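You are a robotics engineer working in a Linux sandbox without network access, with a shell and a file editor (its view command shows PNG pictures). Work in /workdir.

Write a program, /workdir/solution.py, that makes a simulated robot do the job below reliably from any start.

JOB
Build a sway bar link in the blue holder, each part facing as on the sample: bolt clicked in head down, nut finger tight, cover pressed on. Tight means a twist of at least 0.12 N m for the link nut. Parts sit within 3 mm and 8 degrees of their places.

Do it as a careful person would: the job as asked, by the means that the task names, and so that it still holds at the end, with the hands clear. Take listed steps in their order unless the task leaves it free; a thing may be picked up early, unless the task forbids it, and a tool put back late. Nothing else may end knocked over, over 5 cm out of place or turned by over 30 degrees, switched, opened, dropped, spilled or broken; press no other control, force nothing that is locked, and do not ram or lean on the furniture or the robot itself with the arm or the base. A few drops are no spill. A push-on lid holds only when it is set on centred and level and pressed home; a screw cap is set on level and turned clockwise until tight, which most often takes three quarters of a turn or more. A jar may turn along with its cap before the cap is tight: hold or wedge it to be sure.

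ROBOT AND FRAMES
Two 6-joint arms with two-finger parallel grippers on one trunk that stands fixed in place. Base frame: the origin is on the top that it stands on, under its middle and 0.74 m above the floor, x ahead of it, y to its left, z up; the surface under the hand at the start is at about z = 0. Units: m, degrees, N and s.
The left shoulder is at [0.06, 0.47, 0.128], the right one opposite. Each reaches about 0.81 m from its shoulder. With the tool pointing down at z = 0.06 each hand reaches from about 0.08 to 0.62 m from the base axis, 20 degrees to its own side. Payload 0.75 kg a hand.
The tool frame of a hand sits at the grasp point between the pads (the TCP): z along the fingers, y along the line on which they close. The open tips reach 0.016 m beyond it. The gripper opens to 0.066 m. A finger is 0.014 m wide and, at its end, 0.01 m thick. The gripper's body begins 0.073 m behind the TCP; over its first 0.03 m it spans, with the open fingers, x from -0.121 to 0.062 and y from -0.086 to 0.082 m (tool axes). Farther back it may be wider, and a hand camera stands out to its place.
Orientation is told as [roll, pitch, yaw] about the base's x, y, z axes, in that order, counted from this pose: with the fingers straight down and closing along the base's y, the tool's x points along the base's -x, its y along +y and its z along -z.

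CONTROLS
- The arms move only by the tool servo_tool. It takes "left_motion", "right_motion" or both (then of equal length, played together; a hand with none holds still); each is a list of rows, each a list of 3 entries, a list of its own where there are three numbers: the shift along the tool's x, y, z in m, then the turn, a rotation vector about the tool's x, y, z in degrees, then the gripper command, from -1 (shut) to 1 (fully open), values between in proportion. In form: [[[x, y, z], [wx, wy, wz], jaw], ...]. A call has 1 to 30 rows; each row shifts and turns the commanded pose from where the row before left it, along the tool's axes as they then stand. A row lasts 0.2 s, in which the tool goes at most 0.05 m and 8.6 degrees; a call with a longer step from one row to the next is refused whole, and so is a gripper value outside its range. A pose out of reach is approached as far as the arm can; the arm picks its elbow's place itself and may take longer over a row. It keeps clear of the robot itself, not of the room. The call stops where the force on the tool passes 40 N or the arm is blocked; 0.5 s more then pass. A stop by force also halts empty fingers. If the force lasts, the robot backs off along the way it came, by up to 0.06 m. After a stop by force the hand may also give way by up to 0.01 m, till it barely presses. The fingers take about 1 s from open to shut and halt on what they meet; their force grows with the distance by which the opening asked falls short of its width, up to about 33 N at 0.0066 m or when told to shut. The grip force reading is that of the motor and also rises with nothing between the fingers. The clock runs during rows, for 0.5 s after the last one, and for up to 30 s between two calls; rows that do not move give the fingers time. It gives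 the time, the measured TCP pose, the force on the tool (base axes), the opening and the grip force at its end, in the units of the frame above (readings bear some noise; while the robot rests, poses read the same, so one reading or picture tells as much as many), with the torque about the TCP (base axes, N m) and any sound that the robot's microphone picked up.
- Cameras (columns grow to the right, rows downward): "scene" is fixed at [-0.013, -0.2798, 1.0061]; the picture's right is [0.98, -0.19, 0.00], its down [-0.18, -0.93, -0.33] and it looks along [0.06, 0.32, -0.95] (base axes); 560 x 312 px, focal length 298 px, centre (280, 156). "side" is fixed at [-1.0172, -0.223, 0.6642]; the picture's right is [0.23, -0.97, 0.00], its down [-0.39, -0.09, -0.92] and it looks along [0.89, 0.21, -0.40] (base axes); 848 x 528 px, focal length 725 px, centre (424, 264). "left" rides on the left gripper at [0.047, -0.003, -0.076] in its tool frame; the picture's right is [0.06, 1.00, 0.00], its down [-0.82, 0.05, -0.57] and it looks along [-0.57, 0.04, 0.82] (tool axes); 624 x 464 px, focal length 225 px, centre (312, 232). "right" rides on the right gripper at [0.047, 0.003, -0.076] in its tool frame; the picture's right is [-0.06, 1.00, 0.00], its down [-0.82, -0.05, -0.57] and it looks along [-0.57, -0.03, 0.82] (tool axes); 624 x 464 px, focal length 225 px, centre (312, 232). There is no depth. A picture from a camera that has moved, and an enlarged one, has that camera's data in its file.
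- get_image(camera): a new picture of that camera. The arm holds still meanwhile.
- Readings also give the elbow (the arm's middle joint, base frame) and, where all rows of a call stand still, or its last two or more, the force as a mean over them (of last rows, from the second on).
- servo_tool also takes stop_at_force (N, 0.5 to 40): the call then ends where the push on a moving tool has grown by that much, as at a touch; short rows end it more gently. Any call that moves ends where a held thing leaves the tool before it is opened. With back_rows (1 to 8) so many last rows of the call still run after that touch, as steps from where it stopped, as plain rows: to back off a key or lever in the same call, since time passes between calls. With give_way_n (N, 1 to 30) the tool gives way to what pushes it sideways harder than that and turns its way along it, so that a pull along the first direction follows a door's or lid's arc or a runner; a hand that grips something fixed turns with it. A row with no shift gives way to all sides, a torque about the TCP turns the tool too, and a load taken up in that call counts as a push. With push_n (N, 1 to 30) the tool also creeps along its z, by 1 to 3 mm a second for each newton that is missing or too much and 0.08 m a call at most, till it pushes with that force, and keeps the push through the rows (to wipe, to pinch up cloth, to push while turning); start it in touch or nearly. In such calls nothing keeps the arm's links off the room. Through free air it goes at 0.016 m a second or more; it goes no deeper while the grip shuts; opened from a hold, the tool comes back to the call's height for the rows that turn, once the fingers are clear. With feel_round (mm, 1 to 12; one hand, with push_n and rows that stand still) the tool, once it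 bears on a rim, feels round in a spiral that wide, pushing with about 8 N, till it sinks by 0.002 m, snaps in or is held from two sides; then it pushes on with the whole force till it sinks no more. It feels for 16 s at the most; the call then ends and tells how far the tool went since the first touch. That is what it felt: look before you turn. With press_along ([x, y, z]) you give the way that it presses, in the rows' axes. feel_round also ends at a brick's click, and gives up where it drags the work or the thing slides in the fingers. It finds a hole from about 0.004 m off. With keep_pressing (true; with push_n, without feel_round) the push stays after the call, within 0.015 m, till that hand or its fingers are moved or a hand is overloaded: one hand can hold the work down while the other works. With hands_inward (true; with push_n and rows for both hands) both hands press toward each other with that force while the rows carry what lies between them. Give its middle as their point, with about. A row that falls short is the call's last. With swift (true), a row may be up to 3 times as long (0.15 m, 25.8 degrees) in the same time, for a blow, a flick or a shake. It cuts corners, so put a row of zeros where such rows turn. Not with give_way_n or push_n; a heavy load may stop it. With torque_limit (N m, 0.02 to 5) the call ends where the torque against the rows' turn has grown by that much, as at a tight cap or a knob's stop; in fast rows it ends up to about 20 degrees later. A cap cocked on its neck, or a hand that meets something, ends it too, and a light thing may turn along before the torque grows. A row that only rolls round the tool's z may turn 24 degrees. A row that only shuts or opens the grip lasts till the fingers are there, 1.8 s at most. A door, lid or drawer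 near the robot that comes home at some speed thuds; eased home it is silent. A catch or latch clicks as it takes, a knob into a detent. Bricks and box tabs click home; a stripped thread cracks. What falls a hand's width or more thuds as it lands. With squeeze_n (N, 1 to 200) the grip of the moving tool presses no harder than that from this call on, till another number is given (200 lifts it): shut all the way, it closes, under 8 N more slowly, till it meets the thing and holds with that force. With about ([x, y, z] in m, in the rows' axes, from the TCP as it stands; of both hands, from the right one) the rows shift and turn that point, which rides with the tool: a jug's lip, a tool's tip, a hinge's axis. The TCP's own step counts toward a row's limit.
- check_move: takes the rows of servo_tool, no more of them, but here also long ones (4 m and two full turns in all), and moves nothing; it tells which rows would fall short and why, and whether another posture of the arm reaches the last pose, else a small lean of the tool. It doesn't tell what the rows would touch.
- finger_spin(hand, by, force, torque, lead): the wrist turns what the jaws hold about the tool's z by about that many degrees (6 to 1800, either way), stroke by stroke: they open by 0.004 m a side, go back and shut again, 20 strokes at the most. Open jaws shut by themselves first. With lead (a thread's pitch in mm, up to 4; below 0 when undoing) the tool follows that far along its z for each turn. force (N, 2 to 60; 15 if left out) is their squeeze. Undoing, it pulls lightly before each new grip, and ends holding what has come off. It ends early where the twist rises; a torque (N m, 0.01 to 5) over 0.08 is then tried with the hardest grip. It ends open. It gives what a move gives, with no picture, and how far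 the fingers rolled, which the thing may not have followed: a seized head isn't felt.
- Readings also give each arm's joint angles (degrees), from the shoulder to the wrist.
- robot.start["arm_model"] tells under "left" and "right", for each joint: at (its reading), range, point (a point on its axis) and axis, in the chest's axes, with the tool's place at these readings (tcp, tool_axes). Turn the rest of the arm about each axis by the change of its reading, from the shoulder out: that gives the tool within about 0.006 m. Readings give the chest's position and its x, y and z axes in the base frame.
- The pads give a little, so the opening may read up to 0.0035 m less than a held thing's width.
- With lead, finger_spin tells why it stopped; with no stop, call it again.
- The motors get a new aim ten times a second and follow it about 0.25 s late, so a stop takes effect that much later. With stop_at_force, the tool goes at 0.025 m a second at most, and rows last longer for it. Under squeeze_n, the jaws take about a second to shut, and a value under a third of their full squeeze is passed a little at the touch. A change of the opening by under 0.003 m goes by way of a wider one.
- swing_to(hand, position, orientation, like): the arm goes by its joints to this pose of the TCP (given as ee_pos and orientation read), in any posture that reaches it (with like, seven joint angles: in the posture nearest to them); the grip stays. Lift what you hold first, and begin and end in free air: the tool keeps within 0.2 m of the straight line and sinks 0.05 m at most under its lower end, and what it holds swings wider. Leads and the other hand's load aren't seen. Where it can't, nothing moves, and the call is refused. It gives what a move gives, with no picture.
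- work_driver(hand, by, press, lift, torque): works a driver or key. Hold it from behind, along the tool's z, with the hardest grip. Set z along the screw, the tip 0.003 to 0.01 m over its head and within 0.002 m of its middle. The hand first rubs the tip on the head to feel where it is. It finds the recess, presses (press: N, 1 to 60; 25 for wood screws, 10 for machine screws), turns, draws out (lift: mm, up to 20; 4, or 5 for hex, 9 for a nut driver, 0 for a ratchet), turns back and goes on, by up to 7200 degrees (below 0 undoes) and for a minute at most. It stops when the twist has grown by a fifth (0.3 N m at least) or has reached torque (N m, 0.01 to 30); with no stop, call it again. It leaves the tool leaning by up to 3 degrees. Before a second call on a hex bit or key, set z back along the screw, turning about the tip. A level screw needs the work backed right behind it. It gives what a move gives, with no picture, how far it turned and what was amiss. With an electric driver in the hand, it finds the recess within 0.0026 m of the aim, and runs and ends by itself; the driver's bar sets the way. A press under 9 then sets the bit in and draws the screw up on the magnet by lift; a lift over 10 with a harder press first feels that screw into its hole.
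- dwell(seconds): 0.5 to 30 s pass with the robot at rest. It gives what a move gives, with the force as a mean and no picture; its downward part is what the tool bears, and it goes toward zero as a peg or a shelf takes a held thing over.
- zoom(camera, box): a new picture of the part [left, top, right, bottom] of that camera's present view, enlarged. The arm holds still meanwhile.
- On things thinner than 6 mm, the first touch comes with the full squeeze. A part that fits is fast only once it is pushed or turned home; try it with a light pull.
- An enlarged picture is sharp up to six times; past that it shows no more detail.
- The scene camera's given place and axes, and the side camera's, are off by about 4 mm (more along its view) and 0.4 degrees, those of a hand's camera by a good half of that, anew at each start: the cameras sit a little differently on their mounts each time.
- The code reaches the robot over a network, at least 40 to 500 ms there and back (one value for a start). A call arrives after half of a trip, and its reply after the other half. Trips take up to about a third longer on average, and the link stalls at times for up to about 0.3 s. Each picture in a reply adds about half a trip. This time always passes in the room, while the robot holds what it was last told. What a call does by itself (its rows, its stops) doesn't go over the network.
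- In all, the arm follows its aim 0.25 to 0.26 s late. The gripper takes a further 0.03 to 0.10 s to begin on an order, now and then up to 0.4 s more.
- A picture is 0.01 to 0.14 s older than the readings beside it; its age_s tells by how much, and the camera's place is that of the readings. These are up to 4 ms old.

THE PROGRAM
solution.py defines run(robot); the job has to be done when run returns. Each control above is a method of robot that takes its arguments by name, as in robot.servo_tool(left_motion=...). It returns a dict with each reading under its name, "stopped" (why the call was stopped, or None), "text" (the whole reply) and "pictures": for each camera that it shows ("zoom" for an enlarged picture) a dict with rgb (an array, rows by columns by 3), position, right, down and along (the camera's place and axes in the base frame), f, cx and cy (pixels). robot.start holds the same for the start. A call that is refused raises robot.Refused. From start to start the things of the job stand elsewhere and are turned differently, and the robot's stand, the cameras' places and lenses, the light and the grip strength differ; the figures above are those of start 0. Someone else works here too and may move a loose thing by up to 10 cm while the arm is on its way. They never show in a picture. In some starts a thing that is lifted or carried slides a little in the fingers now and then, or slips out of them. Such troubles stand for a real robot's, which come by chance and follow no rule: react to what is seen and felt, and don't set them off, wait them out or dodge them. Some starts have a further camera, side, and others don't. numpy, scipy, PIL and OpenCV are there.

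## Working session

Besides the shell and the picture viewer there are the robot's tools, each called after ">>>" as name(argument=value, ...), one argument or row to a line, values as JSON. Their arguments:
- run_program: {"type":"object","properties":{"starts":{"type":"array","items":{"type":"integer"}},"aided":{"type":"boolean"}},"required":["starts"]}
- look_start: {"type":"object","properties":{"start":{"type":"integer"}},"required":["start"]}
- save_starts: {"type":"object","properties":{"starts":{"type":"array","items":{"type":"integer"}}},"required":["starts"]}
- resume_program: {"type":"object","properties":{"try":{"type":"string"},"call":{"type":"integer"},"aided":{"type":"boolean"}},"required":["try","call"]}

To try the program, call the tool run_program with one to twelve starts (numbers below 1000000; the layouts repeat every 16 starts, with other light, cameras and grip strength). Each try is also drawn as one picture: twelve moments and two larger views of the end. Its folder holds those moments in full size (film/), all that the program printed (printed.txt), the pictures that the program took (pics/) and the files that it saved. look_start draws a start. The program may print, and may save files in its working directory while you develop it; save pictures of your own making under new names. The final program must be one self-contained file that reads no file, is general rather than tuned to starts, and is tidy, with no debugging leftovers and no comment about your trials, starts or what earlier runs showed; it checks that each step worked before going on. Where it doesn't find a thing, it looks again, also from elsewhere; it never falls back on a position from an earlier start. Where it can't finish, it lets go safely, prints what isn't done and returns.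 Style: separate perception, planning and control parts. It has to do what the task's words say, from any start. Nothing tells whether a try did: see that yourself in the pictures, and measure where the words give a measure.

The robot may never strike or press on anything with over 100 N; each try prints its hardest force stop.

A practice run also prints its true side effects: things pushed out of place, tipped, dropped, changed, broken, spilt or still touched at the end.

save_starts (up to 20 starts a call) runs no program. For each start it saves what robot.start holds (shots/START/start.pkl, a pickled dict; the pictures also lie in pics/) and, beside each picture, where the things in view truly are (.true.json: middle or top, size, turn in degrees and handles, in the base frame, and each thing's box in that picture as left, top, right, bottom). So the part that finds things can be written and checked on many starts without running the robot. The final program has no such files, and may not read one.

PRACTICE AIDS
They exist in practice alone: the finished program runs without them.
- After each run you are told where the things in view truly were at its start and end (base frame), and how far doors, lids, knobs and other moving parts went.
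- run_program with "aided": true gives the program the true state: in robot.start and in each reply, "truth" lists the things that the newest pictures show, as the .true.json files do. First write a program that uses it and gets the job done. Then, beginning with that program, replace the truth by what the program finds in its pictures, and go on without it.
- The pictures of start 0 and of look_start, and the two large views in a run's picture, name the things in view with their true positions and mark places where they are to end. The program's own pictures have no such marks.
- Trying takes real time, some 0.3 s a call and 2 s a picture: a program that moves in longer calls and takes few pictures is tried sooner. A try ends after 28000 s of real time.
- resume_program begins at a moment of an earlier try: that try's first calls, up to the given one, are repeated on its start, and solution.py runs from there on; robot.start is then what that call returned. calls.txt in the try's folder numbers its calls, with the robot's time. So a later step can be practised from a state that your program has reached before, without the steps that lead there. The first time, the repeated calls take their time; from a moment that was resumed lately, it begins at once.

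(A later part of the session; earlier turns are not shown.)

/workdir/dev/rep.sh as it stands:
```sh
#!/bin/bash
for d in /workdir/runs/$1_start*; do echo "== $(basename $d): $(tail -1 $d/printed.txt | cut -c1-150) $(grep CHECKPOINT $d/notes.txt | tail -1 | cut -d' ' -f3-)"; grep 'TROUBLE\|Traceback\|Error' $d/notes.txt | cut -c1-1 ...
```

>>> run_program(
  starts=[181,182,183,184,185,186,187,192,2018,2024],
)

```text
start 181: the program ran to its end; ended at 1456 s after 819 calls; force stops 0; side effects: none; picture: runs/061_start181/film.png
truly, at the start (base frame, m): dished washer middle [0.157, 0.109, 0.023], turned -105.0 degrees; red bushing middle [0.14, 0.189, 0.023], turned -177.0 degrees; red bushing middle [0.082, -0.226, 0.029], turned -126.0 degrees; dished washer middle [0.149, -0.355, 0.018], turned -126.0 degrees; black spacer middle [0.2, -0.063, 0.008], turned 179.0 degrees; dished washer middle [0.135, -0.264, 0.023], turned -126.0 degrees; red bushing middle [0.211, -0.313, 0.019], turned -92.0 degrees; red bushing middle [0.219, 0.092, 0.029], turned -105.0 degrees; dished washer middle [0.111, 0.189, 0.018], turned -105.0 degrees; long link bolt middle [0.237, 0.154, 0.091], turned -105.0 degrees; link nut middle [0.044, -0.278, 0.023], turned -126.0 degrees; yellow nut cover middle [0.246, -0.066, 0.009], turned 59.0 degrees; grease tube middle [0.54, 0.31, 0.075], turned -96.0 degrees; sample sign middle [0.34, -0.265, 0.023], turned -90.0 degrees; washer fluid jug middle [0.54, -0.52, 0.135], turned -82.0 degrees; sample link middle [0.34, -0.14, 0.094], turned -90.0 degrees
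truly, at the end (base frame, m): dished washer middle [0.119, -0.05, 0.132], turned -103.0 degrees; red bushing middle [0.12, -0.05, 0.141], turned 93.0 degrees; red bushing middle [0.121, -0.05, 0.062], turned -138.0 degrees; dished washer middle [0.121, -0.05, 0.07], turned -126.0 degrees; black spacer middle [0.119, -0.05, 0.101], turned -76.0 degrees; dished washer middle [0.12, -0.05, 0.032], turned -132.0 degrees; red bushing middle [0.12, -0.05, 0.041], turned -17.0 degrees; red bushing middle [0.12, -0.05, 0.161], turned -128.0 degrees; dished washer middle [0.12, -0.05, 0.17], turned -127.0 degrees; long link bolt middle [0.12, -0.05, 0.104], turned 150.0 degrees; link nut middle [0.12, -0.05, 0.178], turned -179.0 degrees; yellow nut cover middle [0.12, -0.05, 0.183], turned 101.0 degrees; washer fluid jug middle [0.54, -0.52, 0.135], turned -82.0 degrees; sample sign middle [0.34, -0.265, 0.023], turned -90.0 degrees; nut board middle [0.114, -0.292, 0.013], turned -126.0 degrees; grease tube middle [0.54, 0.31, 0.075], turned -96.0 degrees
The link is built: bolt clicked in, nut tight, cover pressed on.

start 182: the program ran to its end; ended at 1230 s after 848 calls; force stops 0; side effects: none; picture: runs/061_start182/film.png
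truly, at the start (base frame, m): dished washer middle [0.152, 0.252, 0.023], turned -72.0 degrees; red bushing middle [0.092, 0.324, 0.019], turned 157.0 degrees; red bushing middle [0.1, -0.074, 0.029], turned -95.0 degrees; dished washer middle [0.223, -0.151, 0.018], turned -95.0 degrees; black spacer middle [0.133, 0.02, 0.036], turned -49.0 degrees; dished washer middle [0.164, -0.08, 0.023], turned -95.0 degrees; red bushing middle [0.039, -0.249, 0.01], turned -164.0 degrees; red bushing middle [0.214, 0.271, 0.029], turned -72.0 degrees; dished washer middle [0.071, 0.294, 0.018], turned -72.0 degrees; long link bolt middle [0.194, 0.333, 0.091], turned -72.0 degrees; link nut middle [0.094, -0.139, 0.023], turned -95.0 degrees; yellow nut cover middle [-0.022, -0.108, 0.009], turned -88.0 degrees; sample link middle [0.34, -0.04, 0.094], turned -90.0 degrees; sample sign middle [0.34, -0.165, 0.023], turned -90.0 degrees; nut board middle [0.161, -0.115, 0.013], turned -95.0 degrees; grease tube middle [0.54, 0.41, 0.075], turned -96.0 degrees
truly, at the end (base frame, m): dished washer middle [0.12, 0.05, 0.032], turned -107.0 degrees; red bushing middle [0.12, 0.05, 0.041], turned -113.0 degrees; red bushing middle [0.12, 0.05, 0.161], turned -86.0 degrees; dished washer middle [0.12, 0.05, 0.17], turned -87.0 degrees; black spacer middle [0.12, 0.049, 0.101], turned -34.0 degrees; dished washer middle [0.12, 0.051, 0.132], turned -131.0 degrees; red bushing middle [0.12, 0.05, 0.141], turned 175.0 degrees; red bushing middle [0.119, 0.05, 0.062], turned -101.0 degrees; dished washer middle [0.12, 0.049, 0.07], turned 57.0 degrees; long link bolt middle [0.12, 0.05, 0.104], turned -90.0 degrees; link nut middle [0.12, 0.05, 0.178], turned -119.0 degrees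; yellow nut cover middle [0.12, 0.05, 0.183], turned -147.0 degrees; washer fluid jug middle [0.54, -0.42, 0.135], turned -82.0 degrees; bolt board middle [0.142, 0.285, 0.017], turned -72.0 degrees; grease tube middle [0.54, 0.41, 0.075], turned -96.0 degrees; sample sign middle [0.34, -0.165, 0.023], turned -90.0 degrees
The link is built: bolt clicked in, nut tight, cover pressed on.

start 183: the program ran to its end; ended at 1117 s after 841 calls; force stops 0; side effects: none; picture: runs/061_start183/film.png
truly, at the start (base frame, m): dished washer middle [0.192, 0.128, 0.023], turned -70.0 degrees; red bushing middle [0.087, 0.22, 0.013], turned -145.0 degrees; red bushing middle [0.046, -0.245, 0.029], turned -108.0 degrees; dished washer middle [0.15, -0.346, 0.018], turned -108.0 degrees; black spacer middle [0.215, -0.086, 0.028], turned 139.0 degrees; dished washer middle [0.108, -0.265, 0.023], turned -108.0 degrees; red bushing middle [0.091, -0.087, 0.018], turned 58.0 degrees; red bushing middle [0.253, 0.15, 0.029], turned -70.0 degrees; dished washer middle [0.108, 0.167, 0.018], turned -70.0 degrees; long link bolt middle [0.231, 0.211, 0.091], turned -70.0 degrees; link nut middle [0.026, -0.307, 0.023], turned -108.0 degrees; yellow nut cover middle [0.115, -0.155, 0.009], turned 145.0 degrees; sample link middle [0.29, -0.14, 0.094], turned -90.0 degrees; bolt board middle [0.18, 0.161, 0.017], turned -70.0 degrees; sample sign middle [0.29, -0.265, 0.023], turned -90.0 degrees; grease tube middle [0.49, 0.31, 0.075], turned -96.0 degrees
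truly, at the end (base frame, m): dished washer middle [0.07, -0.05, 0.032], turned -121.0 degrees; red bushing middle [0.07, -0.05, 0.141], turned -21.0 degrees; red bushing middle [0.071, -0.05, 0.161], turned -117.0 degrees; dished washer middle [0.07, -0.05, 0.17], turned -77.0 degrees; black spacer middle [0.07, -0.05, 0.101], turned -137.0 degrees; dished washer middle [0.07, -0.05, 0.132], turned -125.0 degrees; red bushing middle [0.07, -0.05, 0.041], turned -148.0 degrees; red bushing middle [0.07, -0.05, 0.062], turned -87.0 degrees; dished washer middle [0.07, -0.05, 0.07], turned -90.0 degrees; long link bolt middle [0.07, -0.05, 0.104], turned -90.0 degrees; link nut middle [0.07, -0.05, 0.178], turned -164.0 degrees; yellow nut cover middle [0.07, -0.05, 0.183], turned 157.0 degrees; washer fluid jug middle [0.49, -0.52, 0.135], turned -82.0 degrees; sample sign middle [0.29, -0.265, 0.023], turned -90.0 degrees; grease tube middle [0.49, 0.31, 0.075], turned -96.0 degrees; nut board middle [0.097, -0.298, 0.013], turned -108.0 degrees
The link is built: bolt clicked in, nut tight, cover pressed on.

start 184: the program ran to its end; ended at 1320 s after 768 calls; force stops 0; side effects: none; picture: runs/061_start184/film.png
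truly, at the start (base frame, m): dished washer middle [0.047, 0.209, 0.023], turned -96.0 degrees; red bushing middle [0.216, -0.016, 0.01], turned 173.0 degrees; red bushing middle [0.047, -0.157, 0.029], turned -81.0 degrees; dished washer middle [0.185, -0.201, 0.018], turned -81.0 degrees; black spacer middle [0.282, 0.077, 0.028], turned 33.0 degrees; dished washer middle [0.111, -0.147, 0.023], turned -81.0 degrees; red bushing middle [0.159, 0.124, 0.01], turned 114.0 degrees; red bushing middle [0.112, 0.202, 0.029], turned -96.0 degrees; dished washer middle [-0.011, 0.28, 0.018], turned -96.0 degrees; long link bolt middle [0.119, 0.266, 0.091], turned -96.0 degrees; link nut middle [0.057, -0.221, 0.023], turned -81.0 degrees; yellow nut cover middle [0.289, -0.134, 0.009], turned 140.0 degrees; washer fluid jug middle [0.54, -0.42, 0.135], turned -82.0 degrees; grease tube middle [0.54, 0.41, 0.075], turned -96.0 degrees; sample sign middle [0.34, -0.165, 0.023], turned -90.0 degrees; nut board middle [0.117, -0.181, 0.013], turned -81.0 degrees
truly, at the end (base frame, m): dished washer middle [0.12, 0.05, 0.032], turned -112.0 degrees; red bushing middle [0.119, 0.05, 0.141], turned 163.0 degrees; red bushing middle [0.12, 0.05, 0.161], turned -100.0 degrees; dished washer middle [0.12, 0.05, 0.17], turned -77.0 degrees; black spacer middle [0.119, 0.05, 0.101], turned 43.0 degrees; dished washer middle [0.12, 0.049, 0.132], turned -105.0 degrees; red bushing middle [0.121, 0.05, 0.041], turned 96.0 degrees; red bushing middle [0.12, 0.05, 0.062], turned -98.0 degrees; dished washer middle [0.119, 0.05, 0.07], turned -74.0 degrees; long link bolt middle [0.12, 0.05, 0.104], turned -90.0 degrees; link nut middle [0.12, 0.05, 0.178], turned -119.0 degrees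; yellow nut cover middle [0.12, 0.05, 0.183], turned -144.0 degrees; washer fluid jug middle [0.54, -0.42, 0.135], turned -82.0 degrees; grease tube middle [0.54, 0.41, 0.075], turned -96.0 degrees; sample sign middle [0.34, -0.165, 0.023], turned -90.0 degrees; bolt board middle [0.051, 0.243, 0.017], turned -96.0 degrees
The link is built: bolt clicked in, nut tight, cover pressed on.

start 185: the program ran to its end; ended at 1286 s after 750 calls; force stops 0; side effects: none; picture: runs/061_start185/film.png
truly, at the start (base frame, m): dished washer middle [0.125, 0.144, 0.023], turned -60.0 degrees; red bushing middle [0.273, 0.05, 0.01], turned 171.0 degrees; red bushing middle [0.032, -0.17, 0.029], turned -109.0 degrees; dished washer middle [0.132, -0.274, 0.018], turned -109.0 degrees; black spacer middle [0.219, -0.094, 0.028], turned -145.0 degrees; dished washer middle [0.093, -0.191, 0.023], turned -109.0 degrees; red bushing middle [0.098, 0.046, 0.01], turned 55.0 degrees; red bushing middle [0.181, 0.177, 0.029], turned -60.0 degrees; dished washer middle [0.036, 0.168, 0.018], turned -60.0 degrees; long link bolt middle [0.149, 0.233, 0.091], turned -60.0 degrees; link nut middle [0.01, -0.231, 0.023], turned -109.0 degrees; yellow nut cover middle [0.254, -0.148, 0.009], turned 23.0 degrees; sample link middle [0.34, -0.14, 0.094], turned -90.0 degrees; grease tube middle [0.54, 0.31, 0.075], turned -96.0 degrees; sample sign middle [0.34, -0.265, 0.023], turned -90.0 degrees; bolt board middle [0.108, 0.175, 0.017], turned -60.0 degrees
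truly, at the end (base frame, m): dished washer middle [0.12, -0.049, 0.032], turned -24.0 degrees; red bushing middle [0.12, -0.05, 0.041], turned 157.0 degrees; red bushing middle [0.12, -0.05, 0.161], turned -155.0 degrees; dished washer middle [0.119, -0.05, 0.17], turned -111.0 degrees; black spacer middle [0.12, -0.05, 0.101], turned -142.0 degrees; dished washer middle [0.12, -0.051, 0.132], turned -136.0 degrees; red bushing middle [0.12, -0.049, 0.141], turned -22.0 degrees; red bushing middle [0.12, -0.05, 0.062], turned -81.0 degrees; dished washer middle [0.119, -0.05, 0.07], turned -52.0 degrees; long link bolt middle [0.12, -0.05, 0.104], turned -90.0 degrees; link nut middle [0.12, -0.05, 0.178], turned 143.0 degrees; yellow nut cover middle [0.12, -0.05, 0.182], turned 31.0 degrees; washer fluid jug middle [0.54, -0.52, 0.135], turned -82.0 degrees; sample sign middle [0.34, -0.265, 0.023], turned -90.0 degrees; grease tube middle [0.54, 0.31, 0.075], turned -96.0 degrees; sample link middle [0.34, -0.14, 0.094], turned -90.0 degrees
The link is built: bolt clicked in, nut tight, cover pressed on.

start 186: the program ran to its end; ended at 1610 s after 829 calls; force stops 0; side effects: none; picture: runs/061_start186/film.png
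truly, at the start (base frame, m): dished washer middle [0.205, 0.226, 0.023], turned -114.0 degrees; red bushing middle [0.325, 0.345, 0.01], turned 83.0 degrees; red bushing middle [0.105, -0.14, 0.029], turned -95.0 degrees; dished washer middle [0.23, -0.216, 0.018], turned -95.0 degrees; black spacer middle [0.194, 0.039, 0.028], turned 16.0 degrees; dished washer middle [0.17, -0.146, 0.023], turned -95.0 degrees; red bushing middle [0.137, 0.027, 0.018], turned 167.0 degrees; red bushing middle [0.264, 0.199, 0.029], turned -114.0 degrees; dished washer middle [0.172, 0.311, 0.018], turned -114.0 degrees; long link bolt middle [0.291, 0.259, 0.091], turned -114.0 degrees; link nut middle [0.1, -0.205, 0.023], turned -95.0 degrees; yellow nut cover middle [0.211, -0.012, 0.009], turned -140.0 degrees; sample link middle [0.34, -0.04, 0.094], turned -90.0 degrees; sample sign middle [0.34, -0.165, 0.023], turned -90.0 degrees; nut board middle [0.167, -0.181, 0.013], turned -95.0 degrees; bolt board middle [0.219, 0.258, 0.017], turned -114.0 degrees
truly, at the end (base frame, m): dished washer middle [0.12, 0.05, 0.032], turned -142.0 degrees; red bushing middle [0.119, 0.05, 0.141], turned -131.0 degrees; red bushing middle [0.12, 0.05, 0.161], turned -109.0 degrees; dished washer middle [0.12, 0.049, 0.17], turned -79.0 degrees; black spacer middle [0.12, 0.05, 0.101], turned 49.0 degrees; dished washer middle [0.119, 0.05, 0.132], turned -110.0 degrees; red bushing middle [0.12, 0.049, 0.041], turned -165.0 degrees; red bushing middle [0.12, 0.05, 0.062], turned -136.0 degrees; dished washer middle [0.121, 0.05, 0.07], turned -114.0 degrees; long link bolt middle [0.12, 0.05, 0.104], turned -150.0 degrees; link nut middle [0.12, 0.05, 0.178], turned -99.0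 degrees; yellow nut cover middle [0.12, 0.05, 0.183], turned -43.0 degrees; washer fluid jug middle [0.54, -0.42, 0.135], turned -82.0 degrees; bolt board middle [0.219, 0.258, 0.017], turned -114.0 degrees; grease tube middle [0.54, 0.41, 0.075], turned -96.0 degrees; sample sign middle [0.34, -0.165, 0.023], turned -90.0 degrees
Trying again: a cover is not where it was seen.
The link is built: bolt clicked in, nut tight, cover pressed on.

start 187: the program ran to its end; ended at 1223 s after 870 calls; force stops 0; side effects: none; picture: runs/061_start187/film.png
truly, at the start (base frame, m): dished washer middle [0.095, 0.136, 0.023], turned -79.0 degrees; red bushing middle [0.199, 0.047, 0.01], turned -39.0 degrees; red bushing middle [0.095, -0.213, 0.029], turned -87.0 degrees; dished washer middle [0.228, -0.272, 0.018], turned -87.0 degrees; black spacer middle [0.122, 0.062, 0.028], turned 163.0 degrees; dished washer middle [0.16, -0.21, 0.023], turned -87.0 degrees; red bushing middle [0.221, -0.084, 0.01], turned 170.0 degrees; red bushing middle [0.158, 0.148, 0.029], turned -79.0 degrees; dished washer middle [0.019, 0.187, 0.018], turned -79.0 degrees; long link bolt middle [0.146, 0.211, 0.091], turned -79.0 degrees; link nut middle [0.098, -0.278, 0.023], turned -87.0 degrees; yellow nut cover middle [0.014, -0.312, 0.009], turned -126.0 degrees; sample link middle [0.34, -0.14, 0.094], turned -90.0 degrees; sample sign middle [0.34, -0.265, 0.023], turned -90.0 degrees; nut board middle [0.161, -0.245, 0.013], turned -87.0 degrees; bolt board middle [0.088, 0.17, 0.017], turned -79.0 degrees
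truly, at the end (base frame, m): dished washer middle [0.12, -0.05, 0.032], turned -81.0 degrees; red bushing middle [0.12, -0.05, 0.141], turned -47.0 degrees; red bushing middle [0.121, -0.05, 0.161], turned -105.0 degrees; dished washer middle [0.121, -0.05, 0.17], turned -67.0 degrees; black spacer middle [0.12, -0.05, 0.101], turned 162.0 degrees; dished washer middle [0.12, -0.05, 0.132], turned -51.0 degrees; red bushing middle [0.12, -0.051, 0.041], turned 173.0 degrees; red bushing middle [0.12, -0.05, 0.062], turned -83.0 degrees; dished washer middle [0.119, -0.05, 0.07], turned -61.0 degrees; long link bolt middle [0.12, -0.05, 0.104], turned -89.0 degrees; link nut middle [0.12, -0.05, 0.178], turned -121.0 degrees; yellow nut cover middle [0.12, -0.05, 0.183], turned -156.0 degrees; washer fluid jug middle [0.54, -0.52, 0.135], turned -82.0 degrees; sample sign middle [0.34, -0.265, 0.023], turned -90.0 degrees; nut board middle [0.161, -0.245, 0.013], turned -87.0 degrees; grease tube middle [0.54, 0.31, 0.075], turned -96.0 degrees
The link is built: bolt clicked in, nut tight, cover pressed on.

start 192: the program ran to its end; ended at 1315 s after 824 calls; force stops 0; side effects: none; picture: runs/061_start192/film.png
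truly, at the start (base frame, m): dished washer middle [0.058, 0.124, 0.023], turned -73.0 degrees; red bushing middle [-0.071, 0.221, 0.014], turned -158.0 degrees; red bushing middle [0.008, -0.259, 0.029], turned -66.0 degrees; dished washer middle [0.153, -0.267, 0.018], turned -66.0 degrees; black spacer middle [0.097, -0.028, 0.036], turned 175.0 degrees; dished washer middle [0.068, -0.233, 0.023], turned -66.0 degrees; red bushing middle [0.056, -0.181, 0.01], turned 121.0 degrees; red bushing middle [0.12, 0.143, 0.029], turned -73.0 degrees; dished washer middle [-0.023, 0.167, 0.018], turned -73.0 degrees; long link bolt middle [0.101, 0.205, 0.091], turned -73.0 degrees; link nut middle [0.034, -0.319, 0.023], turned -66.0 degrees; yellow nut cover middle [0.074, -0.344, 0.018], turned -62.0 degrees; sample link middle [0.29, -0.14, 0.094], turned -90.0 degrees; washer fluid jug middle [0.49, -0.52, 0.135], turned -82.0 degrees; sample sign middle [0.29, -0.265, 0.023], turned -90.0 degrees; bolt board middle [0.048, 0.158, 0.017], turned -73.0 degrees
truly, at the end (base frame, m): dished washer middle [0.07, -0.05, 0.032], turned -58.0 degrees; red bushing middle [0.07, -0.05, 0.141], turned -6.0 degrees; red bushing middle [0.07, -0.05, 0.161], turned -89.0 degrees; dished washer middle [0.07, -0.05, 0.17], turned -47.0 degrees; black spacer middle [0.071, -0.05, 0.101], turned -101.0 degrees; dished washer middle [0.07, -0.05, 0.132], turned -50.0 degrees; red bushing middle [0.07, -0.05, 0.041], turned 121.0 degrees; red bushing middle [0.07, -0.049, 0.062], turned -93.0 degrees; dished washer middle [0.07, -0.05, 0.07], turned -64.0 degrees; long link bolt middle [0.07, -0.05, 0.104], turned -90.0 degrees; link nut middle [0.07, -0.05, 0.178], turned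 -103.0 degrees; yellow nut cover middle [0.07, -0.05, 0.183], turned -105.0 degrees; washer fluid jug middle [0.49, -0.52, 0.135], turned -82.0 degrees; sample sign middle [0.29, -0.265, 0.023], turned -90.0 degrees; grease tube middle [0.49, 0.31, 0.075], turned -96.0 degrees; nut board middle [0.082, -0.264, 0.013], turned -67.0 degrees
Trying again: the washer has turned in the fingers.
The link is built: bolt clicked in, nut tight, cover pressed on.

start 2018: the program ran to its end; ended at 565 s after 308 calls; force stops 0; side effects: none; picture: runs/061_start2018/film.png
truly, at the start (base frame, m): dished washer middle [0.22, 0.199, 0.023], turned -91.0 degrees; red bushing middle [0.158, 0.321, 0.013], turned -36.0 degrees; red bushing middle [0.025, -0.16, 0.029], turned -89.0 degrees; dished washer middle [0.157, -0.222, 0.018], turned -89.0 degrees; black spacer middle [0.201, 0.361, 0.028], turned -152.0 degrees; dished washer middle [0.09, -0.158, 0.023], turned -89.0 degrees; red bushing middle [0.252, 0.042, 0.01], turned 127.0 degrees; red bushing middle [0.285, 0.198, 0.029], turned -91.0 degrees; dished washer middle [0.156, 0.266, 0.018], turned -91.0 degrees; long link bolt middle [0.286, 0.263, 0.091], turned -91.0 degrees; link nut middle [0.027, -0.225, 0.023], turned -89.0 degrees; yellow nut cover middle [0.149, 0.029, 0.017], turned -130.0 degrees; sample link middle [0.34, -0.04, 0.094], turned -90.0 degrees; sample sign middle [0.34, -0.165, 0.023], turned -90.0 degrees; bolt board middle [0.221, 0.234, 0.017], turned -91.0 degrees; nut board middle [0.091, -0.193, 0.013], turned -89.0 degrees
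truly, at the end (base frame, m): dished washer middle [0.22, 0.2, 0.023], turned -91.0 degrees; red bushing middle [0.158, 0.321, 0.013], turned -36.0 degrees; red bushing middle [0.025, -0.16, 0.029], turned -89.0 degrees; dished washer middle [0.157, -0.222, 0.018], turned -89.0 degrees; black spacer middle [0.201, 0.361, 0.028], turned -152.0 degrees; dished washer middle [0.09, -0.158, 0.023], turned -89.0 degrees; red bushing middle [0.252, 0.042, 0.01], turned 127.0 degrees; red bushing middle [0.285, 0.198, 0.029], turned -91.0 degrees; dished washer middle [0.156, 0.266, 0.018], turned -91.0 degrees; long link bolt middle [0.12, 0.05, 0.104], turned -152.0 degrees; link nut middle [0.027, -0.225, 0.023], turned -89.0 degrees; yellow nut cover middle [0.003, 0.161, 0.009], turned 96.0 degrees; bolt board middle [0.22, 0.235, 0.017], turned -91.0 degrees; washer fluid jug middle [0.54, -0.42, 0.135], turned -82.0 degrees; sample link middle [0.34, -0.04, 0.094], turned -90.0 degrees; sample sign middle [0.34, -0.165, 0.023], turned -90.0 degrees
Trying again: the bolt has slipped out of the fingers.
Trying again: a bolt is not where it was seen.
bolt test over
KeyError

start 2024: the program ran to its end; ended at 218 s after 121 calls; force stops 0; side effects: none; picture: runs/061_start2024/film.png
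truly, at the start (base frame, m): dished washer middle [0.047, 0.209, 0.023], turned -96.0 degrees; red bushing middle [0.216, -0.016, 0.01], turned 173.0 degrees; red bushing middle [0.047, -0.157, 0.029], turned -81.0 degrees; dished washer middle [0.185, -0.201, 0.018], turned -81.0 degrees; black spacer middle [0.282, 0.077, 0.028], turned 33.0 degrees; dished washer middle [0.111, -0.147, 0.023], turned -81.0 degrees; red bushing middle [0.159, 0.124, 0.01], turned 114.0 degrees; red bushing middle [0.112, 0.202, 0.029], turned -96.0 degrees; dished washer middle [-0.011, 0.28, 0.018], turned -96.0 degrees; long link bolt middle [0.119, 0.266, 0.091], turned -96.0 degrees; link nut middle [0.057, -0.221, 0.023], turned -81.0 degrees; yellow nut cover middle [0.289, -0.134, 0.009], turned 140.0 degrees; washer fluid jug middle [0.54, -0.42, 0.135], turned -82.0 degrees; grease tube middle [0.54, 0.41, 0.075], turned -96.0 degrees; sample sign middle [0.34, -0.165, 0.023], turned -90.0 degrees; bolt board middle [0.051, 0.243, 0.017], turned -96.0 degrees
truly, at the end (base frame, m): dished washer middle [0.047, 0.209, 0.023], turned -96.0 degrees; red bushing middle [0.216, -0.016, 0.01], turned 173.0 degrees; red bushing middle [0.047, -0.157, 0.029], turned -81.0 degrees; dished washer middle [0.185, -0.201, 0.018], turned -81.0 degrees; black spacer middle [0.282, 0.077, 0.028], turned 33.0 degrees; dished washer middle [0.111, -0.147, 0.023], turned -81.0 degrees; red bushing middle [0.159, 0.124, 0.01], turned 114.0 degrees; red bushing middle [0.112, 0.202, 0.029], turned -96.0 degrees; dished washer middle [-0.011, 0.28, 0.018], turned -96.0 degrees; long link bolt middle [0.12, 0.05, 0.104], turned -90.0 degrees; link nut middle [0.057, -0.221, 0.023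], turned -81.0 degrees; yellow nut cover middle [0.289, -0.134, 0.009], turned 140.0 degrees; bolt board middle [0.051, 0.243, 0.017], turned -96.0 degrees; washer fluid jug middle [0.54, -0.42, 0.135], turned -82.0 degrees; sample link middle [0.34, -0.04, 0.094], turned -90.0 degrees; nut board middle [0.117, -0.181, 0.013], turned -81.0 degrees
Trying again: the bolt has slipped out of the fingers.
bolt test over
KeyError
```

```bash
cd /workdir/dev; ./rep.sh 061 12
```

```text
== 061_start181: The link is built: bolt clicked in, nut tight, cover pressed on. held cover t=1422
== 061_start182: The link is built: bolt clicked in, nut tight, cover pressed on. held cover t=1179
== 061_start183: The link is built: bolt clicked in, nut tight, cover pressed on. held cover t=1086
== 061_start184: The link is built: bolt clicked in, nut tight, cover pressed on. held cover t=1278
== 061_start185: The link is built: bolt clicked in, nut tight, cover pressed on. held cover t=1250
== 061_start186: The link is built: bolt clicked in, nut tight, cover pressed on. held cover t=1565
[778] a cover is not where it was seen
== 061_start187: The link is built: bolt clicked in, nut tight, cover pressed on. held cover t=1181
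== 061_start192: The link is built: bolt clicked in, nut tight, cover pressed on. held cover t=1267
[326] the washer has turned in the fingers
== 061_start2018: KeyError  step 1 t=565
[81] the bolt has slipped out of the fingers
[96] a bolt is not where it was seen
[308] Traceback (most recent call last):
    if START>=2000 and (self.done or failures>4): print('bolt test over');raise KeyError()
KeyError
== 061_start2024: KeyError  step 1 t=217
[67] the bolt has slipped out of the fingers
[121] Traceback (most recent call last):
    if START>=2000 and (self.done or failures>4): print('bolt test over');raise KeyError()
KeyError
```

```bash
cd /workdir && cat dev/final.py && python3 dev/final.py; wc solution.py; ls runs | tail -12
```

```text
"""Builds the tidy solution.py from src/."""
import ast, glob, re, subprocess
HEAD = '''"""Builds a sway bar link in the blue holder: bolt, washers, bushings, spacer, nut and cover.

Perception fits models of the parts and fixtures to the edges in the cameras' pictures, and learns from them where
the hands truly are. Planning chooses grasps, postures and free ways. Control moves the arms, checks every step and
gets over what goes wrong. Lengths are in metres and angles in radians, unless a line says otherwise.
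"""

'''
text = ''.join(open(f).read() for f in sorted(glob.glob('/workdir/src/*.py')))
lines = [l for l in text.split('\n') if not l.strip().startswith('note(') and not l.rstrip().endswith('#D')]
text = HEAD + '\n'.join(lines).replace('def main(robot):', 'def run(robot):')
ast.parse(text)
open('/workdir/solution.py', 'w').write(text)
open('/workdir/tmp/final.py', 'w').write(text)
print(len(text.split('\n')), 'lines; longest', max(map(len, text.split('\n'))))
tree = ast.parse(text)
names = {}
for node in ast.walk(tree):
    if isinstance(node, (ast.FunctionDef, ast.ClassDef)): names[node.name] = node.lineno
    if isinstance(node, ast.Name) and isinstance(node.ctx, ast.Store): names.setdefault(node.id, node.lineno)
    if isinstance(node, ast.Attribute) and isinstance(node.ctx, ast.Store): names.setdefault(node.attr, node.lineno)
used = {n.id for n in ast.walk(tree) if isinstance(n, ast.Name) and isinstance(n.ctx, ast.Load)} | {n.attr for n in ast.walk(tree) if isinstance(n, ast.Attribute) and isinstance(n.ctx, ast.Load)}
print('unused:', [(k, v) for k, v in names.items() if k not in used and not k.startswith('_') and k != 'run'])
for fn in ast.walk(tree):
    if isinstance(fn, ast.FunctionDef):
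        loads = {n.id for n in ast.walk(fn) if isinstance(n, ast.Name) and isinstance(n.ctx, ast.Load)}
        stores = {n.id for n in ast.walk(fn) if isinstance(n, ast.Name) and isinstance(n.ctx, ast.Store)} | {a.arg for a in fn.args.args}
        rest = [s for s in stores - loads if s not in ('self', '_')]
        if rest: print('unused local', fn.name, rest)
import builtins, symtable
top = symtable.symtable(text, 'x', 'exec')
known = {s.get_name() for s in top.get_symbols() if s.is_assigned() or s.is_imported() or s.is_namespace()} | set(dir(builtins))
def walk(t):
    for s in t.get_symbols():
        if s.is_global() and s.is_referenced() and s.get_name() not in known: print('UNDEFINED', s.get_name(), t.get_name())
    for c in t.get_children(): walk(c)
walk(top)
print('unused imports', [s.get_name() for s in top.get_symbols() if s.is_imported() and s.get_name() not in used])
print('long', [i + 1 for i, l in enumerate(text.split('\n')) if len(l) > 130])
2893 lines; longest 131
unused: []
unused local edges ['eye']
unused imports []
long [504]
  2892  17288 141778 solution.py
060_start2008
060_start220
061_start181
061_start182
061_start183
061_start184
061_start185
061_start186
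061_start187
061_start192
061_start2018
061_start2024
```

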